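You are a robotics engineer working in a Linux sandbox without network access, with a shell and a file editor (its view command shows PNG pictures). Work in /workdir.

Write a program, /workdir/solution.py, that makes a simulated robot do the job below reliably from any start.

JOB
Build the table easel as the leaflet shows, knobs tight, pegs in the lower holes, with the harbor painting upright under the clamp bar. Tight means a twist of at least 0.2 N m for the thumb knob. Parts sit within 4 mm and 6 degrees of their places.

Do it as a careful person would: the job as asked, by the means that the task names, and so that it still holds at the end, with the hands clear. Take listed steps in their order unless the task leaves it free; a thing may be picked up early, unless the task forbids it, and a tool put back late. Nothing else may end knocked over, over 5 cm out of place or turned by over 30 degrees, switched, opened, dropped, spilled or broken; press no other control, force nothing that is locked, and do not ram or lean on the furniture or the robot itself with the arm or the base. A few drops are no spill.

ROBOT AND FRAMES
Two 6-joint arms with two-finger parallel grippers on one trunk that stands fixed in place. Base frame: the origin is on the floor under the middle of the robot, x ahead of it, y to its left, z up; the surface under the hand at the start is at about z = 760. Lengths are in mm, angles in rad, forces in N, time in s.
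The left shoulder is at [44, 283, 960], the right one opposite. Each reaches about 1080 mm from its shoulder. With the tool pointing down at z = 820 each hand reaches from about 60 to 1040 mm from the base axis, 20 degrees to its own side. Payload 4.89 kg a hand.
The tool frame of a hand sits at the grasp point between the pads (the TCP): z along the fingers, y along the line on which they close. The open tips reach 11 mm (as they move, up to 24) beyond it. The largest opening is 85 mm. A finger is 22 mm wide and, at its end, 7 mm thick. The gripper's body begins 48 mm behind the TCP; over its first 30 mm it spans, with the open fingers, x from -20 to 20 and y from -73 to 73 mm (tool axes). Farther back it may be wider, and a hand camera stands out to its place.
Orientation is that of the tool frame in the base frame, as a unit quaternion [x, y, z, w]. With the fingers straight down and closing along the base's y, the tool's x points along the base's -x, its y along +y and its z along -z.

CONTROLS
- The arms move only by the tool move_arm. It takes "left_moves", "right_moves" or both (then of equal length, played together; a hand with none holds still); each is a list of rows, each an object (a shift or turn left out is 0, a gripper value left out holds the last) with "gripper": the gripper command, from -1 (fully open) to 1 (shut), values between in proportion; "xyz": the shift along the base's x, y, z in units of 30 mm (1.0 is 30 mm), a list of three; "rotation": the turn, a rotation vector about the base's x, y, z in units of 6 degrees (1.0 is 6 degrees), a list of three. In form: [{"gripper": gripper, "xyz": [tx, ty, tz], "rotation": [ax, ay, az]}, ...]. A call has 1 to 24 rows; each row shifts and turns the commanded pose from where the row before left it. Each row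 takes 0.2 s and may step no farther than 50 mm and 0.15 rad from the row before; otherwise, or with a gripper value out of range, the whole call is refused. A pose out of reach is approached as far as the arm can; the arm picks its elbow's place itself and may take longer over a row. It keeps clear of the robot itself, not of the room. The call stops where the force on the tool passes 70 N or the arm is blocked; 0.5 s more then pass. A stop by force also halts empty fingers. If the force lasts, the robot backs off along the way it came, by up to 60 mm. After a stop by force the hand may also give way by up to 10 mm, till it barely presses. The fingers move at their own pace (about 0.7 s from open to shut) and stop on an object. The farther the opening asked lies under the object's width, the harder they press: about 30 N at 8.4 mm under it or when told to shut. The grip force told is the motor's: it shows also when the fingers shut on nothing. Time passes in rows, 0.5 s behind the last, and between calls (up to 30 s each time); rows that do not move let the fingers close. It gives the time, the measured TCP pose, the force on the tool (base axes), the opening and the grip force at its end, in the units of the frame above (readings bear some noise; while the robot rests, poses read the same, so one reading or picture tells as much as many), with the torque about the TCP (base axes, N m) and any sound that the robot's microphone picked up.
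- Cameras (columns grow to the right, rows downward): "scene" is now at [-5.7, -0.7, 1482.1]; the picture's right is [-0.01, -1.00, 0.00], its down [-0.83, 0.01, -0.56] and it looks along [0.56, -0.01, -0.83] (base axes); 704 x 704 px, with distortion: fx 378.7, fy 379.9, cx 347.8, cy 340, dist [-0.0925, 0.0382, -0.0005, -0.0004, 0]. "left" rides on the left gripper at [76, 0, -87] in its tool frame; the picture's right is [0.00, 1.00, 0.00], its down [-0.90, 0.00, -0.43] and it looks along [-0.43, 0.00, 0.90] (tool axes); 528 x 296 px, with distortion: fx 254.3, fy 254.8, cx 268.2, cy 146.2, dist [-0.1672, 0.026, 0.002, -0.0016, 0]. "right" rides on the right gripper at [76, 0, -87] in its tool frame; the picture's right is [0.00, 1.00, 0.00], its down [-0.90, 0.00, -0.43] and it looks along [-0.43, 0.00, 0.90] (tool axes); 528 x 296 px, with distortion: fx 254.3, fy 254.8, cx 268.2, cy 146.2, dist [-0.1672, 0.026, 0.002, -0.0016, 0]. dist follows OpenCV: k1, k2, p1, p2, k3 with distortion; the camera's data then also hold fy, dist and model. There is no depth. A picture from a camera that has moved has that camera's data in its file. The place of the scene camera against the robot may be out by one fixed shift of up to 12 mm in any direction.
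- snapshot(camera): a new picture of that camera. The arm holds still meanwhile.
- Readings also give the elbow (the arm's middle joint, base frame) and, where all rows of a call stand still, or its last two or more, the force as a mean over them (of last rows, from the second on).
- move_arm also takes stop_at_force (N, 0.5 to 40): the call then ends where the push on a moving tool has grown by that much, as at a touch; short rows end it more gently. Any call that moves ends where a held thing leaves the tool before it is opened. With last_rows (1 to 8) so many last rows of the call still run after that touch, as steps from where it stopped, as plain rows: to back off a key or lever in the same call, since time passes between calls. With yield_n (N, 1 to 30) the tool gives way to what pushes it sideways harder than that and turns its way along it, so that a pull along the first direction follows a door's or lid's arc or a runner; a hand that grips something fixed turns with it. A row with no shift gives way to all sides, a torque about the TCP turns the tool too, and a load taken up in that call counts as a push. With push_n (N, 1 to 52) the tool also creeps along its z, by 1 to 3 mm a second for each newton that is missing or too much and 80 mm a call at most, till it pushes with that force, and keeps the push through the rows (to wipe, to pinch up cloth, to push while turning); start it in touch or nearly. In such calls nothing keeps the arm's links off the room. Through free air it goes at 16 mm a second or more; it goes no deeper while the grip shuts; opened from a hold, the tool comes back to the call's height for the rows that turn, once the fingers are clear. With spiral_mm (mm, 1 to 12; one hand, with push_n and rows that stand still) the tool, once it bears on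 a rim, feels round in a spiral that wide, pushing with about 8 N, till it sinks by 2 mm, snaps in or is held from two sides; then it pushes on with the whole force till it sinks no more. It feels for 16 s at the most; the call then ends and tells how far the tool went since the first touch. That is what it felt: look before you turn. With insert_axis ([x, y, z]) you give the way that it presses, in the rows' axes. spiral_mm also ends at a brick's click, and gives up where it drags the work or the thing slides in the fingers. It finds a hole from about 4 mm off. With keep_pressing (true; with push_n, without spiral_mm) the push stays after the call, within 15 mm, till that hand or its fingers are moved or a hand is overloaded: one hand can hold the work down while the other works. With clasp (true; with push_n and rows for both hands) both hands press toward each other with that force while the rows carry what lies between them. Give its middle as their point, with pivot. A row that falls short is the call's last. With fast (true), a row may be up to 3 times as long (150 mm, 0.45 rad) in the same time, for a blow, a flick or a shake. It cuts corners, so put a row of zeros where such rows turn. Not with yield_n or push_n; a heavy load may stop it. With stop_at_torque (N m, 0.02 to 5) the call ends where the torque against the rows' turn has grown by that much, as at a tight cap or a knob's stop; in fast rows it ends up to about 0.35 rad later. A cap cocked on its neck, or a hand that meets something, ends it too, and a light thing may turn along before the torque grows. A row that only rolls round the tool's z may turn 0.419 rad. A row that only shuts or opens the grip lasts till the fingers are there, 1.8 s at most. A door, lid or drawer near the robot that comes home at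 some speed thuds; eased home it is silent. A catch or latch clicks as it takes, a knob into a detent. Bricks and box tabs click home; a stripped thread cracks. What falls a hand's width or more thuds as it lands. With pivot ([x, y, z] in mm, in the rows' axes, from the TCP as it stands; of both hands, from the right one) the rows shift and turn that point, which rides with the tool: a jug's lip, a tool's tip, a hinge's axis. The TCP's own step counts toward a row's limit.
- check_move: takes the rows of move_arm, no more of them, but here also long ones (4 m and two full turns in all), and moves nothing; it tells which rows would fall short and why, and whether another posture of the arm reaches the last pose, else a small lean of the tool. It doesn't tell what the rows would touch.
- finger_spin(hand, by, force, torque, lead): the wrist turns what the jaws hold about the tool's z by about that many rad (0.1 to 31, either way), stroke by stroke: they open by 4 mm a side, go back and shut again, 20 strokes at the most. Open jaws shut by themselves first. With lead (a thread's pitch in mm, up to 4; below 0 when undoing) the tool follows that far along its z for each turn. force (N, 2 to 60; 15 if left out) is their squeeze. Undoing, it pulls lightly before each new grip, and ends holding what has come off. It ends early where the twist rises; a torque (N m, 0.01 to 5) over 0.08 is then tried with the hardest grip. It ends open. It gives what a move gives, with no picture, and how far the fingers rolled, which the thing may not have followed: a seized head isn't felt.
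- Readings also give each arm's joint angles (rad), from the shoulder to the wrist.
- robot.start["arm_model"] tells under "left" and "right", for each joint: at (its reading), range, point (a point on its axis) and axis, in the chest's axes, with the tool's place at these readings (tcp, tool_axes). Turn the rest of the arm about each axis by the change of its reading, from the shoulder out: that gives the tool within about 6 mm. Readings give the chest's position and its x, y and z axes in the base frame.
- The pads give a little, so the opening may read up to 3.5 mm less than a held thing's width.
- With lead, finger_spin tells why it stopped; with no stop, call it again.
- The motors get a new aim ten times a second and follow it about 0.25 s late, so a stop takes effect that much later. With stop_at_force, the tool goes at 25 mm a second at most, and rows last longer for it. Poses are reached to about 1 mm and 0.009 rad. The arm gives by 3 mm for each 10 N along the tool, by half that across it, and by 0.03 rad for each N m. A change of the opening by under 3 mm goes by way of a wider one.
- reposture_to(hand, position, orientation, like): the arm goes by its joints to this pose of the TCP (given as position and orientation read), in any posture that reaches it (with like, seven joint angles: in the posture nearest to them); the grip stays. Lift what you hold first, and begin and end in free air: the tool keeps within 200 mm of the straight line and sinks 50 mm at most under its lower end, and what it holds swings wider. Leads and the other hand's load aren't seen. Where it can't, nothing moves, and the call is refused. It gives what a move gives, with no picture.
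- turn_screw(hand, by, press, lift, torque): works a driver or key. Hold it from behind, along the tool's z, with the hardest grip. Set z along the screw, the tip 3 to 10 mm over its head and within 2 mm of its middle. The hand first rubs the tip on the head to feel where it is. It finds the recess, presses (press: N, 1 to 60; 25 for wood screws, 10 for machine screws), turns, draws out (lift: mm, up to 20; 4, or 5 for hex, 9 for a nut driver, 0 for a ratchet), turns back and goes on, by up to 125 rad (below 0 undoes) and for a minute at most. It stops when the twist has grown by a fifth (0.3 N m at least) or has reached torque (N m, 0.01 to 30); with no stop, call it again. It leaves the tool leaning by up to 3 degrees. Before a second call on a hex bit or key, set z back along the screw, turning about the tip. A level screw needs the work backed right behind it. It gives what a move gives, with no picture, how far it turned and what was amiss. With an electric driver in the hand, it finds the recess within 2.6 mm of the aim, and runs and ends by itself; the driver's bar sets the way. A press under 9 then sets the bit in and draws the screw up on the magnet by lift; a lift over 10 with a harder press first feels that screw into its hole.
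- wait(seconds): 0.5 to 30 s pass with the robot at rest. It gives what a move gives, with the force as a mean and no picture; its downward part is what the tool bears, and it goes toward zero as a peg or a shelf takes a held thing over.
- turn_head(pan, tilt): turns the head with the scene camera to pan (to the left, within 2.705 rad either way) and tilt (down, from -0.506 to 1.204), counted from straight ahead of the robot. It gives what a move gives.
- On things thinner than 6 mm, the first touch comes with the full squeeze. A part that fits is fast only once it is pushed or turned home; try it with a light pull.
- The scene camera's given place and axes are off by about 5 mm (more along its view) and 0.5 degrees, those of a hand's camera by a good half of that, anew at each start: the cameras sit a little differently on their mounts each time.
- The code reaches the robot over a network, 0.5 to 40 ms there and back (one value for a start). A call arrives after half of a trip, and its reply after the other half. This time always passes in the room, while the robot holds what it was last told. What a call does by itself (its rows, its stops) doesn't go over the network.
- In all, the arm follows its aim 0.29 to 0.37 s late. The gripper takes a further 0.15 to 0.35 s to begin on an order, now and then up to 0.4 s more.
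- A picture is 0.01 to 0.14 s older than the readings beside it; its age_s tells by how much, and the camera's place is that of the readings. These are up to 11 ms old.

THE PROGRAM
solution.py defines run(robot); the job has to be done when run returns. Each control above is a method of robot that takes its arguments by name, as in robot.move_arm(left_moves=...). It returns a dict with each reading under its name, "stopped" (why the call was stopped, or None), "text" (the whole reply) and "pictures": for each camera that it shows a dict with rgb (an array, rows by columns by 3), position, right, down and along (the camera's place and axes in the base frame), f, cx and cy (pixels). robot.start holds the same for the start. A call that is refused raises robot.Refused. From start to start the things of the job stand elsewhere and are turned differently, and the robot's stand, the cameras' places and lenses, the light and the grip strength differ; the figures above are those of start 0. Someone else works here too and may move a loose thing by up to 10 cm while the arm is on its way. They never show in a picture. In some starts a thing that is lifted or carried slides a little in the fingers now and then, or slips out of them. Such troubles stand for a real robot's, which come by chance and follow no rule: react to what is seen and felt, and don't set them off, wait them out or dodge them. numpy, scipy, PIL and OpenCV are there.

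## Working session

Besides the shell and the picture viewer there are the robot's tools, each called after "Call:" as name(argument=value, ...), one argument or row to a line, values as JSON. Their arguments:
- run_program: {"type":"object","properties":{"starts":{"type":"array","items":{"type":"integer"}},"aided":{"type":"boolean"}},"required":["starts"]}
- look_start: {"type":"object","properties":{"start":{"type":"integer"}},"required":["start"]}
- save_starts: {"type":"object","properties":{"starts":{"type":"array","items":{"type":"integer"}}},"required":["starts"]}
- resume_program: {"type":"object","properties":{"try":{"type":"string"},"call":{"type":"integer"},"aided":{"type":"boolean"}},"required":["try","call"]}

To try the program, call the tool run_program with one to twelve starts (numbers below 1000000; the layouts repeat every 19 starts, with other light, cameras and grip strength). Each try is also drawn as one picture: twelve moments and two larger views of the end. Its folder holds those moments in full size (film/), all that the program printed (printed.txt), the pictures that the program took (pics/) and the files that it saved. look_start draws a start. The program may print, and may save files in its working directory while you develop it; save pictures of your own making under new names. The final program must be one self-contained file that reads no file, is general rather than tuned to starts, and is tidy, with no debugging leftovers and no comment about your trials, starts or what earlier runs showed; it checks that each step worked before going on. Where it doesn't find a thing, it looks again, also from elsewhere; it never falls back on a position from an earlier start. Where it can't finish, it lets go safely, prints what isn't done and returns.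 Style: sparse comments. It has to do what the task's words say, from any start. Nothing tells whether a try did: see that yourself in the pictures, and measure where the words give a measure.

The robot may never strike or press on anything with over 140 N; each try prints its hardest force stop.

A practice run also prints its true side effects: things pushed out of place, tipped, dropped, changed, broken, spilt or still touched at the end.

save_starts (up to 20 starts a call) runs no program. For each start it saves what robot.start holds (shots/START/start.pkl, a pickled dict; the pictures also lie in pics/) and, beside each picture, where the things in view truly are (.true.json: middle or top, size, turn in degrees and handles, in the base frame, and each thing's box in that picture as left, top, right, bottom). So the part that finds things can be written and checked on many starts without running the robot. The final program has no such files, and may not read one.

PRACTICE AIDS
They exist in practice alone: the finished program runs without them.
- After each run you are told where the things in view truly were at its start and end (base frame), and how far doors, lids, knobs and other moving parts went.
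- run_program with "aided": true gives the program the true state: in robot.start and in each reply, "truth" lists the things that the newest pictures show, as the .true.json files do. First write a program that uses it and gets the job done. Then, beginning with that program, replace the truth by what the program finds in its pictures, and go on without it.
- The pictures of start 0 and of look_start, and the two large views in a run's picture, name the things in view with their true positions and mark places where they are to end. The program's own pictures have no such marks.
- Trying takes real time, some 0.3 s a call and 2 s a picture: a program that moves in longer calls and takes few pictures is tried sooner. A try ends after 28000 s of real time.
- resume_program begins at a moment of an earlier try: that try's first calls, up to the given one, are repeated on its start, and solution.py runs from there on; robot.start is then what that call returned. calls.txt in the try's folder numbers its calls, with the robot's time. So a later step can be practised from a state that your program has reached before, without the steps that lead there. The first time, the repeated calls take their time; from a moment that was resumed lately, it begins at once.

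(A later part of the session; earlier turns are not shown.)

```bash
cd /workdir; cat dev/p8_grasp.py
```

```text
# ---------------------------------------------------------------- choosing grasps

NARROW, RELEASE, ENOUGH = 6.0, 8.0, 4.0
Choice = collections.namedtuple("Choice", "worth arm grasp symmetry")


def lowest(values):
    """The least of the slacks, or the first that is too small."""
    least = 9.0
    for value in values:
        least = min(least, value)
        if least < ENOUGH:
            break
    return least


def taking_slack(arm, T, grasp, things):
    tool = T @ grasp.T if grasp.scoop is None else shifted(T @ grasp.scoop, 1.5 * Z)
    width = grasp.width + grasp.opening
    stations = [(tool, width), (tool, grasp.width), (backed(tool, 25), width), (backed(tool, 60), 85),
                (shifted(tool, 50 * Z), grasp.width)]
    return lowest(arm.slack(T, things, w) for T, w in stations)


def setting_slack(arm, path, grasp, things):
    tools = [T @ grasp.T for T in path]
    stations = [(backed(tools[-1], d), grasp.width + RELEASE) for d in (0, 30, 60)]
    return lowest(arm.slack(T, things, w) for T, w in stations + [(T, grasp.width) for T in tools[:-1]])


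def best_symmetry(arm, part, grasp, slack, T):
    """The way round that suits the arm best, for a part that looks the same in several."""
    options = []
    for S in part.shape.symmetries:
        room = slack(S)
        if room >= ENOUGH:
            q = arm.chain.solve(T @ S @ (grasp.T if grasp.scoop is None else grasp.scoop))
            strain = 0.6 if q is None else 0.3 * abs(q[5]) + 2 * max(0.0, 0.6 - arm.chain.margin(q))
            options.append(Choice(room / 5 - strain - 0.005 * max(0.0, -arm.side * T[1, 3]), arm, grasp, S))
    return max(options, key=lambda choice: choice.worth, default=None)


def way_to_take(cell, part, arm, grasp):
    things = cell.obstacles(without=[part])
    for opening, drawback in ((grasp.opening, 0.0), (NARROW, 2.0))[:2 if grasp.scoop is None else 1]:
        tried = grasp._replace(opening=opening)
        if hand_slack(grasp.T, part.shape.solid, grasp.width + opening) >= 2:
            choice = best_symmetry(arm, part, tried, lambda S: taking_slack(arm, part.T @ S, tried, things), part.T)
            if choice:
                failures = sum(hand is arm and np.less(gap(T, grasp.T), (15, 20)).all() for hand, T in part.failures)
                return choice._replace(worth=choice.worth - drawback - failures)
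    return None


def way_to_set(cell, part, arm, grasp, path):
    things = cell.obstacles(without=[part])
    return best_symmetry(arm, part, grasp._replace(scoop=None),
                         lambda S: setting_slack(arm, [T @ S for T in path], grasp, things), path[-1])


def plan_direct(cell, part, path):
    """The best grasp with which one hand can both take the part and set it; else None."""
    best, best_worth = None, -np.inf
    for grasp, arm in itertools.product(part.shape.grasps, cell.arms.values()):
        if 3.4 - grasp.cost < best_worth:
            break
        taking = way_to_take(cell, part, arm, grasp)
        setting = taking and way_to_set(cell, part, arm, grasp, path)
        if setting and taking.worth + setting.worth - grasp.cost > best_worth:
            best, best_worth = taking, taking.worth + setting.worth - grasp.cost
    return best


def hands_slack(first, second):
    """The room between two hands on one part, while one comes and the other goes."""
    return lowest(hand_slack(backed(a.T, d), hand_solid(round(b.width)).at(b.T), a.width + RELEASE)
                  for a, b in ((first, second), (second, first)) for d in (0, 25, 60))


def meeting_places(cell, part, giver, first, second):
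    """Poses of the part in the air at which both arms can hold it, best first."""
    things, arms, options = cell.obstacles(without=[part]), (giver, giver.other), []
    random = np.random.default_rng(0)
    for rotation in Rotation.random(2500, random).as_matrix():
        T = lying(part.shape, apply(cell.leaflet.T, random.uniform([-380, -225, 100], [380, -110, 330])), rotation)
        tools = T @ first.T, T @ second.T
        if all(tool[2, 2] < 0.35 and tool[0, 2] > -0.5 for tool in tools):
            joints = [arm.chain.solve(tool) for arm, tool in zip(arms, tools)]
            margin = min(0.6, *(arm.chain.margin(q) for arm, q in zip(arms, joints)))
            if margin > 0.25:
                strain = (T[2, 3] - TABLE) / 600 + gap(T, part.T)[0] / 1500 + 0.05 * sum(abs(q[5]) for q in joints)
                options.append((margin - strain, T, joints))
    places = []
    for _, T, joints in sorted(options, key=lambda option: -option[0]):
        if len(places) < 4 and part.shape.solid.at(T).distance(things) > 30:
            links = [sum(arm.links(q), Boxes()).grown(18) for arm, q in zip(arms, joints)]
            if lowest(arm.slack(backed(T @ grasp.T, d), things.grown(18) + other, 85) for d in (0, 70)
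                      for arm, grasp, other in zip(arms, (first, second), links[::-1])) > 8:
                places.append(T)
    return places


def plan_handover(cell, part, path):
    """A grasp to take the part, one for the other hand that suits its place, and where the hands may meet."""
    pairs, grasps = [], part.shape.grasps
    for giver in cell.arms.values():
        takings = filter(None, (way_to_take(cell, part, giver, grasp) for grasp in grasps))
        settings = filter(None, (way_to_set(cell, part, giver.other, grasp, path) for grasp in grasps if grasp.scoop is None))
        for taking, setting in itertools.product(takings, settings):
            worth = taking.worth + setting.worth - taking.grasp.cost - setting.grasp.cost
            for S in part.shape.symmetries[::max(1, len(part.shape.symmetries) // 4)]:
                pairs.append((worth, taking, setting.grasp._replace(T=S @ setting.grasp.T)))
    pairs.sort(key=lambda pair: -pair[0])
    roomy = ((worth + room / 5, taking, second) for worth, taking, second in pairs
             if (room := hands_slack(taking.grasp, second)) >= ENOUGH)
    for _, taking, second in sorted(itertools.islice(roomy, 30), key=lambda pair: -pair[0])[:10]:
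        places = meeting_places(cell, part, taking.arm, taking.grasp, second)
        if places:
            return taking, second, places
    return None


def plan_relay(cell, part, path):
    """A grasp to take the part, and places to put it down from which the other hand can finish; else None."""
    grasps, here = part.shape.grasps, part.T
    for giver in cell.arms.values():
        taking = max(filter(None, (way_to_take(cell, part, giver, grasp) for grasp in grasps)), default=None,
                     key=lambda choice: choice.worth - choice.grasp.cost)
        suited = list(itertools.islice((g for g in grasps if way_to_set(cell, part, giver.other, g, path)), 6))
        if taking and suited:
            rotations, places = resting_rotations(part.shape, inv(taking.grasp.T)), []
            things = cell.obstacles(without=[part])
            for T in itertools.islice(free_places(cell, part, rotations[:3], vec(*cell.base.middle[:1], 0, TABLE), 16), 150):
                part.T = T
                if (len(places) < 3 and setting_slack(giver, [shifted(T, 45 * Z), T], taking.grasp, things) >= ENOUGH
                        and any(way_to_take(cell, part, giver.other, grasp) for grasp in suited)):
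                    places.append(T)
                part.T = here
            if places:
                return taking, places
    return None


def free_places(cell, part, rotations, near, room):
    """Poses in which the part would lie free on the table or on the back of the base, nearest first."""
    surfaces = [(cell.leaflet.T, (-560, 560), (-300 if part is cell.base else -275, -15))]
    if part is not cell.base:
        surfaces.append((cell.base.T, (-125, 125), (22, 78)))
    spots = [(spot, frame, x, y) for frame, x, y in surfaces for spot in apply(frame, level_grid(x, y, 0, 14.0).reshape(-1, 3))]
    things, solid = cell.obstacles(without=[part], table=False), part.solid().at(inv(part.T))
    for (spot, frame, x, y), rotation in itertools.product(sorted(spots, key=lambda s: np.linalg.norm(s[0] - near)), rotations):
        T = lying(part.shape, spot, rotation)
        corners = solid.at(inv(frame) @ T).corners()
        low, high = corners.min(0), corners.max(0)
        if x[0] < low[0] and high[0] < x[1] and y[0] < low[1] and high[1] < y[1]:
            space = box((low[0] - room, high[0] + room), (low[1] - room, high[1] + room), (3, 70), frame)
            if space.distance(things, 1.0) > 0:
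                yield shifted(T, -low[2] * Z)


def resting_rotations(shape, grip):
    """The ways to lay a held part down, those first in which the hand comes most nearly from above."""
    options = []
    for attitude, yaw in itertools.product(shape.attitudes[:2], range(0, 360, 45)):
        rotation = min((turn(Z, yaw) @ attitude @ S[:3, :3] for S in shape.symmetries), key=lambda R: R[2] @ grip[2, :3])
        tool = rotation @ grip[:3, :3].T
        options.append((tool[2, 2] + 0.2 * tool[0, 0], rotation))
    return [rotation for _, rotation in sorted(options, key=lambda option: option[0])[:6]]


# ---------------------------------------------------------------- taking and putting down

GRIPPED = (3, 0.6, 3, 0.7, 5, 0.7)


def check_grip(arm, views):
    """Measures how the part lies in the hand; tells whether it was seen there."""
    part, pad = arm.held, inv(arm.grip) @ pose((0, 0, 15))
    starts = [np.eye(4)] + [small(np.r_[x, 0, z, 0, np.radians(tilt), 0]) for x, z, tilt in (
        (0, 6, 0), (6, 0, 0), (-6, 0, 0), (0, 0, 8), (0, 0, -8))]
    fit = max((Fit(part, part.T @ pad @ D @ inv(pad), views, GRIPPED, (12, 6, 3, 2.5), pad) for D in starts),
              key=lambda fit: fit.merit)
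    log("grip", part.name, fit, part.T)
    if fit.good:
        arm.grip = inv(arm.tool) @ fit.T
        part.move(fit.T)
    return fit.good


def stays_put(cell, arm, part):
    """A last look before the fingers get near; tells whether the part is still there."""
    fit = Fit(part, part.T, cell.snap(arm), (0.7, 0.7, 0.4, 0.7, 0.7, 0.7), (6, 3, 2.5))
    log("last look", part.name, fit, part.T)
    if fit.good:
        part.move(fit.T)
    return not fit.refuted


def pinch(arm, part, grasp):
    """Brings the fingers around the part and shuts them; tells whether they hold it as meant."""
    tool = part.T @ grasp.T
    arm.settle(backed(tool, 28))
    stopped = arm.slide(28 * tool[:3, 2], 2.5, stop_at_force=4.0)
    log("descent", stopped and "stopped", gap(arm.tool, tool))
    if gap(arm.tool, tool)[0] > 3.0:
        return False
    if stopped:
        arm.slide(-1.5 * tool[:3, 2])
    else:
        arm.settle(tool, within=0.7)
    width = arm.shut()
    log("shut", width, grasp.width, arm.read("contact_force"))
    if not max(0.8, grasp.width - 4.0) < width < grasp.width + 2.0:
        arm.open_to(max(width, grasp.width) + grasp.opening)
        return False
    arm.held, arm.held_width = part, width
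    arm.grip = shifted(inv(grasp.T), apply(inv(arm.tool), tool[:3, 3]) * (1, 0, 1))
    return True


def scoop(arm, part, grasp):
    """Slips one finger under a thin thing's edge, pinches it and swings it up; tells whether it came along."""
    tool = part.T @ grasp.scoop
    inward = unit(tool[:3, 2] * (1, 1, 0))
    arm.settle(shifted(tool, 5 * Z - 10 * inward))
    stopped = arm.slide(-7.5 * Z, 0.5, stop_at_force=2.0)
    log("scoop down", stopped and "stopped", arm.tool[:3, 3] - tool[:3, 3], arm.read("contact_force"))
    arm.slide(0.8 * Z)
    stopped = arm.slide(inward * (1.5 + (tool[:3, 3] - arm.tool[:3, 3]) @ inward), 1.0, stop_at_force=4.0)
    log("scoop in", stopped and "stopped", arm.tool[:3, 3] - tool[:3, 3], arm.read("contact_force"))
    arm.cell.snap(arm, arm.other)
    log("scoop shut", arm.shut(), arm.read("contact_force"))
    arm.slide(75 * Z + 18 * inward, 4.0)
    width = float(arm.read("width"))
    log("scoop up", width, arm.read("contact_force"))
    if width < 0.8:
        arm.open_to(SCOOP_OPENING)
        return False
    arm.held, arm.held_width, arm.grip = part, min(width, grasp.width), inv(grasp.T)
    return True


def take(cell, arm, part, grasp):
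    """Takes a lying part; tells whether the hand has it."""
    meant = grasp.T if grasp.scoop is None else grasp.scoop
    arm.other.park()
    arm.open_to(85)
    arm.travel(backed(part.T @ meant, 60))
    if not stays_put(cell, arm, part):
        return False
    arm.open_to(grasp.width + grasp.opening)
    arm.glide(backed(part.T @ meant, 32))
    if stays_put(cell, arm, part) and (pinch if grasp.scoop is None else scoop)(arm, part, grasp):
        return True
    arm.slide(-45 * arm.tool[:3, 2], 8.0)
    return False


def lift(arm, height=50.0):
    arm.slide(8 * Z, 3.0, stop_at_force=25.0)
    arm.slide((height - 8) * Z, 12.0)


def let_go(arm):
    arm.held = None
    arm.open_to(arm.width + RELEASE + 1)
    arm.slide(-20 * arm.tool[:3, 2], 4.0, stop_at_force=10.0)
    arm.slide(-40 * arm.tool[:3, 2], 15.0)


def hand_over(cell, giver, grasp, places):
    part, taker = giver.held, giver.other
    if not giver.travel_to_any([T @ inv(giver.grip) for T in places]):
        raise Trouble(f"the {part.name} cannot be handed over")
    for _ in range(3):
        views = cell.look(taker, [part], part.middle, 200, 80)
        check_grip(giver, views + cell.snap(giver))
        taker.travel(backed(part.T @ grasp.T, 75))
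        check_grip(giver, views[-1:] + cell.snap(giver, taker))
        taker.open_to(grasp.width + RELEASE + 2)
        if pinch(taker, part, grasp._replace(opening=RELEASE)):
            let_go(giver)
            return taker
        taker.slide(-70 * taker.tool[:3, 2], 8.0)
    raise Trouble(f"the {part.name} could not be handed over")


def pick_up(cell, part, taking):
    part.T = part.T @ taking.symmetry
    log("plan", part.name, taking.arm.name, taking.worth, taking.grasp.cost, taking.grasp.opening, taking.grasp.T)
    part.failures.append((taking.arm, taking.grasp.T))
    if not take(cell, taking.arm, part, taking.grasp):
        return False
    lift(taking.arm)
    part.failures.pop()
    checkpoint(cell, "lifted " + part.name)
    return True


def fetch(cell, part, path):
    """Gets the part into a hand with a grasp that suits the path to its place; gives that hand."""
    for _ in range(6):
        cell.inspect(part)
        if taking := plan_direct(cell, part, path):
            if pick_up(cell, part, taking):
                return taking.arm
        elif plan := plan_handover(cell, part, path):
            taking, second, places = plan
            if pick_up(cell, part, taking):
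                return hand_over(cell, taking.arm, second, places)
        elif plan := plan_relay(cell, part, path):
            taking, places = plan
            if pick_up(cell, part, taking):
                set_down(cell, taking.arm, places)
        else:
            raise Trouble(f"the {part.name} cannot be grasped where it lies")
    raise Trouble(f"the {part.name} could not be taken")


def set_down(cell, arm, places):
    """Puts the held part down at the first of the places that the hand can reach."""
    part, grasp = arm.held, Grasp(inv(arm.grip), arm.held_width)
    things = cell.obstacles(without=[part])
    fingers = (pads(arm.width) + linkage(arm.width)).at(grasp.T)
    places = (shifted(T, max(0.0, TABLE + 4.5 - fingers.at(T).corners()[:, 2].min()) * Z) for T in places)
    suitable = (T for T in places if setting_slack(arm, [shifted(T, 45 * Z), T], grasp, things) >= ENOUGH)
    if not arm.travel_to_any([shifted(T @ grasp.T, 45 * Z) for T in itertools.islice(suitable, 6)]):
        raise Trouble(f"there is no place to put the {part.name} down")
    arm.slide(-54 * Z, 2.0, stop_at_force=3.0 if part.shape is not BASE else 9.0)
    let_go(arm)


def free_hands(cell, keep=False):
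    """Draws the hands back from where they were stopped and, unless told to keep it, puts down what they hold."""
    for arm in cell.arms.values():
        part = arm.held
        if part and not keep:
            set_down(cell, arm, free_places(cell, part, resting_rotations(part.shape, arm.grip), part.middle, 14))
        elif not part and arm.clearance(arm.tool, cell.obstacles()) < 16:
            arm.open_to(max(arm.width, arm.held_width + RELEASE))
            arm.slide(-60 * arm.tool[:3, 2], 4.0, stop_at_force=10.0)
```

```bash
cd /workdir; cat dev/p6_arm.py dev/p7_cell.py
```

```text
# ---------------------------------------------------------------- arms

class Arm:
    def __init__(self, cell, name):
        self.cell, self.name = cell, name
        self.side = 1 if name == "left" else -1
        self.chain = Chain(cell.robot.start["arm_model"][name], np.array(cell.reading["chest position"]))
        self.link_solids = self.chain.solids()
        self.camera = Camera()
        self.aim = self.tool
        self.held, self.grip, self.held_width = None, np.eye(4), 0.0

    def read(self, what):
        return np.array(self.cell.reading[f"{self.name}_{what}"], float)

    @property
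    def other(self):
        return self.cell.arms["right" if self.name == "left" else "left"]

    @property
    def tool(self):
        return pose(self.read("position"), Rotation.from_quat(self.read("orientation")).as_matrix())

    @property
    def width(self):
        return int(np.clip(np.round(self.read("width")), 0, 85))

    @property
    def joints(self):
        return self.read("joint angles")[Chain.MOVING]

    def links(self, q):
        frames = self.chain.links(q)
        return [solid.at(frames[i]) for i, solid in self.link_solids]

    def solid(self):
        return sum(self.links(self.joints), hand_solid(self.width).at(self.tool))

    def solid_at(self, tool):
        q = self.chain.solve(tool)
        return sum([] if q is None else self.links(q), hand_solid(self.width).at(tool))

    def surroundings(self, without=(), other_arm=True):
        things = self.cell.obstacles(without=(self.held, *without))
        return things + self.other.solid().grown(14) if other_arm else things

    def clearance(self, tool, things, width=None, q=None, load=None):
        """The least gap between the arm at this pose and the given things; very negative when out of reach."""
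        q = self.chain.solve(tool) if q is None else q
        if self.chain.margin(q) < 0.04:
            return -100.0
        upper, fore, *wrist = self.links(q)
        hand = hand_solid(self.width if width is None else width).at(tool)
        if load is not None:
            hand += load.at(tool)
        return min(hand.distance(things), sum(wrist, fore).distance(things) - 8, 3 * hand.distance(fore + upper) - 12)

    def slack(self, tool, things, width):
        """Like clearance, but the pads may come four times as near."""
        q = self.chain.solve(tool)
        if self.chain.margin(q) < 0.12:
            return -100.0
        upper, fore, *wrist = self.links(q)
        return min(hand_slack(tool, things, width), sum(wrist, fore).distance(things) - 10,
                   HOUSING.at(tool).distance(fore + upper) - 12)

    def load(self):
        return self.held.solid().at(inv(self.tool)) if self.held else None

    def command(self, rows, **options):
        stopped = self.cell.call("move_arm", **{self.name + "_moves": rows}, **options)["stopped"]
        if stopped or gap(self.aim, self.tool)[0] > 8:
            self.aim = self.tool
        self.confirm_hold()
        return stopped

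    def play(self, poses, **options):
        """Runs through the poses; gives the reason if it was stopped."""
        for first in range(0, len(poses), 24):
            rows = []
            for T in poses[first:first + 24]:
                rows.append({"xyz": ((T[:3, 3] - self.aim[:3, 3]) / 30).tolist(),
                             "rotation": (np.degrees(rotvec(T[:3, :3] @ self.aim[:3, :3].T)) / 6).tolist()})
                self.aim = T
            stopped = self.command(rows, **options)
            if stopped:
                return stopped
        return None

    def trim(self):
        """Takes in half of the arm's present error; all of it would set the sticking joints hunting."""
        self.aim = between(self.aim, self.tool, 0.5)

    def glide(self, goal, step=20.0, **options):
        self.trim()
        return self.play(straight(self.aim, goal, step), **options)

    def slide(self, shift, step=20.0, **options):
        return self.play(straight(self.aim, shifted(self.aim, shift), step), **options)

    def settle(self, goal, point=None, within=0.5):
        """Goes to the goal and works off what the point that rides with the tool is then out by."""
        point = goal[:3, 3] if point is None else point
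        self.trim()
        self.play(straight(self.aim, goal, 10.0) + [goal])
        for _ in range(3):
            miss = point - apply(self.tool @ inv(goal), point)
            if np.linalg.norm(miss) < within:
                break
            self.play([shifted(self.aim, 0.7 * miss)] * 2)

    def open_to(self, width):
        self.command([{"gripper": float(np.clip((42.5 - width) / 43.2, -1, 1)) if width < 85 else -1.0}])

    def shut(self):
        self.command([{"gripper": 1.0}])
        return float(self.read("width"))

    def confirm_hold(self):
        if self.held and self.read("width") < self.held_width - min(3.0, 0.6 * self.held_width):
            part, self.held = self.held, None
            part.lost = True
            raise Trouble(f"the {part.name} slipped out of the fingers")

    def leg(self, start, goal, free):
        """Poses along a line, with the wrist turning the way that its joints allow; None if it is not free."""
        qa, qb = self.chain.solve(start), self.chain.solve(goal)
        if qa is None or qb is None:
            return None
        count = int(max(2, gap(start, goal)[0] / 28, np.abs(qb - qa)[3:].sum() / 0.11)) + 1
        poses = [None] * count
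        for i in sorted(range(count), key=lambda i: (i % 4 != 2, i)):
            s = (i + 1) / count
            blend = qa + (qb - qa) * s
            T = pose(start[:3, 3] + (goal[:3, 3] - start[:3, 3]) * s, self.chain.forward(blend)[:3, :3])
            q = self.chain.solve(T)
            if q is None or np.abs(q - blend).max() > 1.0 or not free(T, q):
                return None
            poses[i] = T
        return poses[:-1] + [goal]

    def detours(self, start, goal):
        yield []
        top = max(start[2, 3], goal[2, 3])
        for rise, back in [(0, 0), (50, 0), (0, 90), (120, 0), (60, 90), (200, 0), (130, 130), (280, 50)]:
            ends = [pose(vec(T[0, 3] - back, T[1, 3], top + rise), T[:3, :3]) for T in (start, goal)]
            yield ends
            yield ends[:1]
            yield ends[1:]
        random = np.random.default_rng(0)
        for _ in range(120):
            outs = [shifted(T, random.uniform(0, 110) * -T[:3, 2] + random.uniform(0, 120) * Z) for T in (start, goal)]
            middle = pose(random.uniform([420, -250, 930], [680, 250, 1180]) + 200 * self.side * Y,
                          turn(Z, random.uniform(-90, 90)) @ DOWN)
            yield outs if random.random() < 0.3 else [outs[0], middle, outs[1]]

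    def route(self, goal):
        things, load, start = self.surroundings(), self.load(), self.tool
        ends = [(T[:3, 3], self.clearance(T, things, load=load)) for T in (start, goal)]
        if ends[1][1] < 0:
            return None

        def free(T, q=None):
            margin = min(max(room, -4) - 1 + 0.1 * np.linalg.norm(T[:3, 3] - end) for end, room in ends)
            return self.clearance(T, things, q=q, load=load) >= min(16.0, margin)

        for detour in self.detours(start, goal):
            if not all(free(T) for T in detour):
                continue
            legs = []
            for a, b in zip([start] + detour, detour + [goal]):
                if max(gap(a, b)) > 0.01:
                    legs.append(self.leg(a, b, free))
                    if legs[-1] is None:
                        break
            else:
                return legs
        return None

    def travel_to_any(self, goals):
        """Goes to the first of the goals to which there is a free way; tells whether there was one."""
        for goal in goals[:8]:
            legs = self.route(goal)
            if legs is not None:
                self.follow(legs, goal)
                return True
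        return False

    def travel(self, goal):
        if not self.travel_to_any([goal]):
            raise Trouble(f"the {self.name} hand has no free way")

    def follow(self, legs, goal):
        self.trim()
        poses = [self.aim]
        for leg in legs:
            for i, T in enumerate(leg):
                poses += straight(poses[-1], T, 15.0 if i in (0, len(leg) - 1) else 45.0)
            poses.append(poses[-1])
        stopped = self.play(poses[1:])
        off, tilt = gap(self.tool, goal)
        if stopped or off > 8 or tilt > 3:
            self.cell.call("wait", seconds=1.0)
            self.confirm_hold()
            raise Trouble(f"the {self.name} hand did not arrive ({stopped or 'it fell short'})")

    def park(self):
        """Makes way for the other arm; with a load it stays over the table."""
        if self.held:
            spots = [apply(self.cell.leaflet.T, (-self.side * aside, -190, up)) for aside in (400, 320) for up in (200, 280)]
            goals = [pose(spot, turn(Z, yaw) @ self.tool[:3, :3]) for spot in spots for yaw in (0, 35 * self.side)]
        else:
            goals = [pose((420, 420 * self.side, 1010), DOWN)]
        if max(gap(self.tool, goals[0])) > 10 and not self.travel_to_any(goals):
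            raise Trouble(f"the {self.name} hand cannot make way")


def hand_slack(tool, things, width):
    return min(4 * pads(round(width)).at(tool).distance(things, 5), (linkage(round(width)) + HOUSING).at(tool).distance(things, 20))


def backed(tool, distance):
    return shifted(tool, -distance * tool[:3, 2])


def between(A, B, share):
    twist = Rotation.from_rotvec(rotvec(B[:3, :3] @ A[:3, :3].T) * share).as_matrix()
    return pose(A[:3, 3] + (B[:3, 3] - A[:3, 3]) * share, twist @ A[:3, :3])


def straight(start, goal, step):
    distance, degrees = gap(start, goal)
    count = int(max(distance / step, degrees / min(8.0, 0.4 * step))) + 1
    return [between(start, goal, (i + 1) / count) for i in range(count)]


def looking_at(target, yaw, tilt, distance):
    """The tool pose whose camera looks at the target, leaning from the vertical toward the heading yaw."""
    rotation = turn(Z, yaw) @ turn(Y, CAMERA_PITCH - tilt) @ DOWN
    return pose(target - rotation @ (MOUNT[:3, 2] * distance + CAMERA_AT), rotation)


# ---------------------------------------------------------------- what is known of the table

# Survey targets (ahead of the leaflet's foot, to the hand's side) with the camera's heading, lean and distance.
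SURVEY = [(-150, 130, 0, 10, 340), (-150, 400, 0, 10, 340), (-190, 440, -90, 25, 290), (-200, 480, 0, 55, 260),
          (-190, 440, 90, 35, 270), (-220, 130, 55, 35, 300)]
RESTING = (3, 3, 2, 3, 3, 3)


class Part:
    def __init__(self, name, shape):
        self.name, self.shape, self.T = name, shape, None
        self.carried, self.failures, self.placed, self.lost = [], [], False, False

    @property
    def middle(self):
        return apply(self.T, self.shape.middle)

    def family(self):
        return [self] + [member for part in self.carried for member in part.family()]

    def solid(self):
        return sum((part.shape.solid.at(part.T) for part in self.family()), Boxes())

    def points_near(self, focus, radius):
        shape = self.shape
        points = apply(self.T, shape.points + 0.8 * (shape.first + shape.second))
        distances = np.linalg.norm(points - focus, axis=1)
        points = points[distances <= max(radius, np.sort(distances)[30])]
        return points[np.linspace(0, len(points) - 1, 45).astype(int)]

    def move(self, T):
        """Sets the pose, and takes along what is mounted on the part."""
        change = T @ inv(self.T)
        for part in self.family():
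            part.T = rigid(change @ part.T)


def level(T, shape, height):
    """The pose of a shape that lies flat at this height, with its front toward the robot."""
    yaw = (heading(T[:3, 0]) + 180) % 180 - 180
    return pose(vec(*apply(T, shape.middle)[:2], height), turn(Z, yaw))


class Cell:
    def __init__(self, robot):
        self.robot, self.reading = robot, robot.start
        self.arms = {name: Arm(self, name) for name in ("left", "right")}
        self.leaflet, self.fixtures = Part("leaflet", LEAFLET), Boxes()
        self.unknown = box((380, 1500), (-1000, 1000), (TABLE, TABLE + 70))
        self.base, self.rail, self.ledge = Part("base", BASE), Part("socket rail", RAIL), Part("ledge", LEDGE)
        self.clamp, self.top = Part("clamp bar", CLAMP), Part("top rail", TOP)
        self.painting = Part("painting", PAINTING)
        self.posts, self.pegs, self.knobs = ([Part(name, shape) for _ in range(2)] for name, shape in (
            ("post", POST), ("peg", PEG), ("knob", KNOB)))
        self.parts = [self.base, self.rail, self.ledge, *self.posts, self.top, self.clamp, self.painting,
                      *self.pegs, *self.knobs]

    def call(self, name, **arguments):
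        reply = getattr(self.robot, name)(**arguments)
        if "left_position" in reply:
            self.reading = reply
        for arm in self.arms.values():
            if arm.held:
                arm.held.move(arm.tool @ arm.grip)
        return reply

    def obstacles(self, without=(), table=True):
        things = self.unknown + self.fixtures
        if table:
            things += box((380, 1500), (-1000, 1000), (TABLE - 100, TABLE))
        if self.leaflet.T is not None:
            surroundings = (box((-900, 900), (55, 700), (0, 28)) + box((-900, 900), (190, 700), (0, 400))
                            + box((830, 1000), (-900, 700), (-300, 900)))
            things += (LEAFLET.solid.grown(4) + surroundings).at(self.leaflet.T)
        return sum((part.shape.solid.at(part.T) for part in self.known(without)), things)

    def known(self, without=()):
        left_out = [member for part in self.parts if part.lost or part in without for member in part.family()]
        return [part for part in self.parts if part.T is not None and part not in left_out]

    def things(self):
        return {part: part.shape.opaque.at(part.T) for part in self.known()}

    def snap(self, *arms):
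        self.call("wait", seconds=0.5)
        views = []
        for arm in self.arms.values():
            arm.confirm_hold()
        for arm in arms:
            picture = self.call("snapshot", camera=arm.name)["pictures"][arm.name]
            blockers = (pads(arm.width) + linkage(arm.width)).at(arm.tool).grown(1.2) + arm.other.solid().grown(2)
            views.append(View(picture, arm.camera, blockers, self.things()))
        return views

    def find_leaflet(self):
        for pan, tilt in ((0.0, 0.8), (0.3, 0.7), (-0.3, 0.7)):
            self.call("turn_head", pan=pan, tilt=tilt)
            view = View(self.call("snapshot", camera="scene")["pictures"]["scene"], Camera(), Boxes(), {})
            learn_cloth([view])
            self.leaflet.T = find_leaflet(view)
            if self.leaflet.T is not None:
                return view
        raise Trouble("the leaflet that marks the workplace was not found")

    def sweep(self, arm, swing=0):
        """Pictures of this arm's half of the table."""
        views = []
        for ahead, aside, yaw, tilt, distance in SURVEY:
            target = apply(self.leaflet.T, (-aside * arm.side, ahead + swing, 0))
            if arm.travel_to_any([looking_at(target, swing - yaw * arm.side, tilt, distance)]):
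                views += self.snap(arm)
        arm.park()
        return views

    def search_table(self, part, views):
        x, y = self.leaflet.T[:2, 3]
        return search(part, views, (x - 430, x + 130), (y - 760, y + 760))

    def survey(self):
        for arm in self.arms.values():
            arm.open_to(85)
            arm.park()
        scene, views = self.find_leaflet(), []
        for arm in self.arms.values():
            own = []
            for swing in (0, 25, -25):
                own += self.sweep(arm, swing)
                learn_cloth(own)
                if calibrate(own):
                    break
            views += own
        self.leaflet.T = Fit(self.leaflet, self.leaflet.T, views + [scene], (15, 15, 1, 1, 0.5, 2), (14, 8, 4)).T
        boards, found = [Part("board", BOARD) for _ in range(2)], {}
        for part in self.parts + boards:
            for swing in (30, -30, None):
                for view in views:
                    view.things.update(found)
                fit = self.search_table(part, views)
                log("search", part.name, fit and vec(fit.support, fit.weakest, *apply(fit.T, part.shape.middle)))
                if fit or swing is None:
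                    break
                views += [view for arm in self.arms.values() for view in self.sweep(arm, swing)]
            if not fit:
                raise Trouble(f"the {part.name} was not found")
            part.T = level(fit.T, BOARD, TABLE) if part.shape is BOARD else fit.T
            found[part] = part.shape.opaque.at(part.T)
        boards.sort(key=lambda board: np.linalg.norm(board.middle - self.painting.middle))
        for board, rests in zip(boards, (KNOB_BOARD_RESTS, POST_BOARD_RESTS)):
            self.fixtures += (BOARD.solid + rests).at(board.T)
        self.unknown = Boxes()

    def viewpoints(self, arm, parts, focus, distance, radius, unlike=(), avoid=Boxes(), hidden=Boxes(), normal=Z):
        """Tool poses for pictures of the parts near the focus, best first, from other sides than the eyes given."""
        groups = [part.points_near(focus, radius) for part in parts]
        points, firsts = np.vstack(groups), np.cumsum([0] + [len(group) for group in groups[:-1]])
        things, hiding = arm.surroundings() + avoid.grown(14), sum(self.things().values(), arm.other.solid() + hidden)
        goals, counts, angles, efforts = [], [], [], []
        for yaw, tilt, farther in itertools.product(range(-180, 180, 20), (15, 35, 52, 68), (1.0, 1.3, 1.7)):
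            goal = looking_at(focus, yaw, tilt, distance * farther)
            q = arm.chain.solve(goal)
            if arm.chain.margin(q) < 0.15 or arm.clearance(goal, things, 85, q) < 18:
                continue
            camera = goal @ MOUNT
            local = apply(inv(camera), points)
            seen = (np.abs(local[:, :2]) < local[:, 2:] * (1.1, 0.56)).all(1)
            seen &= ~(hiding + (pads(85) + linkage(85)).at(goal)).hides(camera[:3, 3], points)
            goals.append(goal)
            counts.append(np.add.reduceat(seen.astype(float), firsts))
            angles.append(min([angle_between(focus - eye, camera[:3, 2]) for eye in unlike] + [55]) / 55)
            efforts.append(np.abs(q - arm.joints).sum() / 25 + 0.6 * (farther - 1) + 0.1 * (tilt > 60)
                           + 0.15 * (abs(yaw) > 110 and tilt > 20) + ramp(angle_between(-camera[:3, 2], normal), 58, 100))
        if not goals:
            return []
        shares = (np.array(counts) / np.maximum(np.max(counts, 0), 1)).mean(1)
        return [goals[i] for i in np.argsort(efforts - shares * (0.6 + np.array(angles)))]

    def look(self, arm, parts, focus, distance, radius, count=2, normal=Z):
        views = []
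        if arm.width < 80:
            arm.open_to(85)
        for _ in range(count):
            eyes = [view.eye for view in views]
            if arm.travel_to_any(self.viewpoints(arm, parts, focus, distance, radius, eyes, normal=normal)):
                views += self.snap(arm)
        return views

    def track(self, part, views, spread=RESTING, about=None):
        """Follows a small shift of the part; tells whether it is still about where it was."""
        fit = Fit(part, part.T, views, spread, (10, 5, 2.5), about)
        log("track", part.name, fit, part.T)
        if fit.good:
            part.move(fit.T)
        return fit.good

    def holder(self, part):
        return next((arm for arm in self.arms.values() if arm.held is part), None)

    def free_arm(self, point):
        return max((arm for arm in self.arms.values() if not arm.held), key=lambda arm: arm.side * point[1])

    def refind(self, part):
        """Looks for a part that has been moved or has fallen: first nearby, then all over the table."""
        part.lost = True
        place = vec(*part.middle[:2], TABLE + 15)
        part.move(lying(part.shape, place, part.shape.attitudes[0]))
        arm, views = self.free_arm(place), []
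        arm.other.park()
        for stage in range(3):
            if stage == 0:
                views += self.look(arm, [part], place, 320, 200, 4)
            else:
                views += [v for a in self.arms.values() if not a.held for v in self.sweep(a, 30 * (stage - 1))]
            fit = self.search_table(part, views) if stage else search(
                part, views, place[0] + vec(-260, 260), place[1] + vec(-260, 260))
            log("refind", part.name, fit, part.T)
            if fit:
                part.lost = False
                return part.move(fit.T)
        raise Trouble(f"the {part.name} is not to be found")

    def inspect(self, part):
        """Takes a close look at a loose part."""
        size = (part.shape.high - part.shape.low).max()
        for _ in range(3):
            if part.lost:
                self.refind(part)
            arm = self.free_arm(part.middle)
            arm.other.park()
            views = self.look(arm, [part], part.middle, 165 + size / 5, size, 3 if part.shape is KNOB else 2)
            if part.shape is KNOB:
                fit = identify(part, [part.middle], 0, views)
                log("identify", part.name, fit, part.T)
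                if fit.good:
                    part.move(fit.T)
                    return views
            elif self.track(part, views):
                return views
            part.lost = True
        raise Trouble(f"the {part.name} is not clearly to be seen")
```

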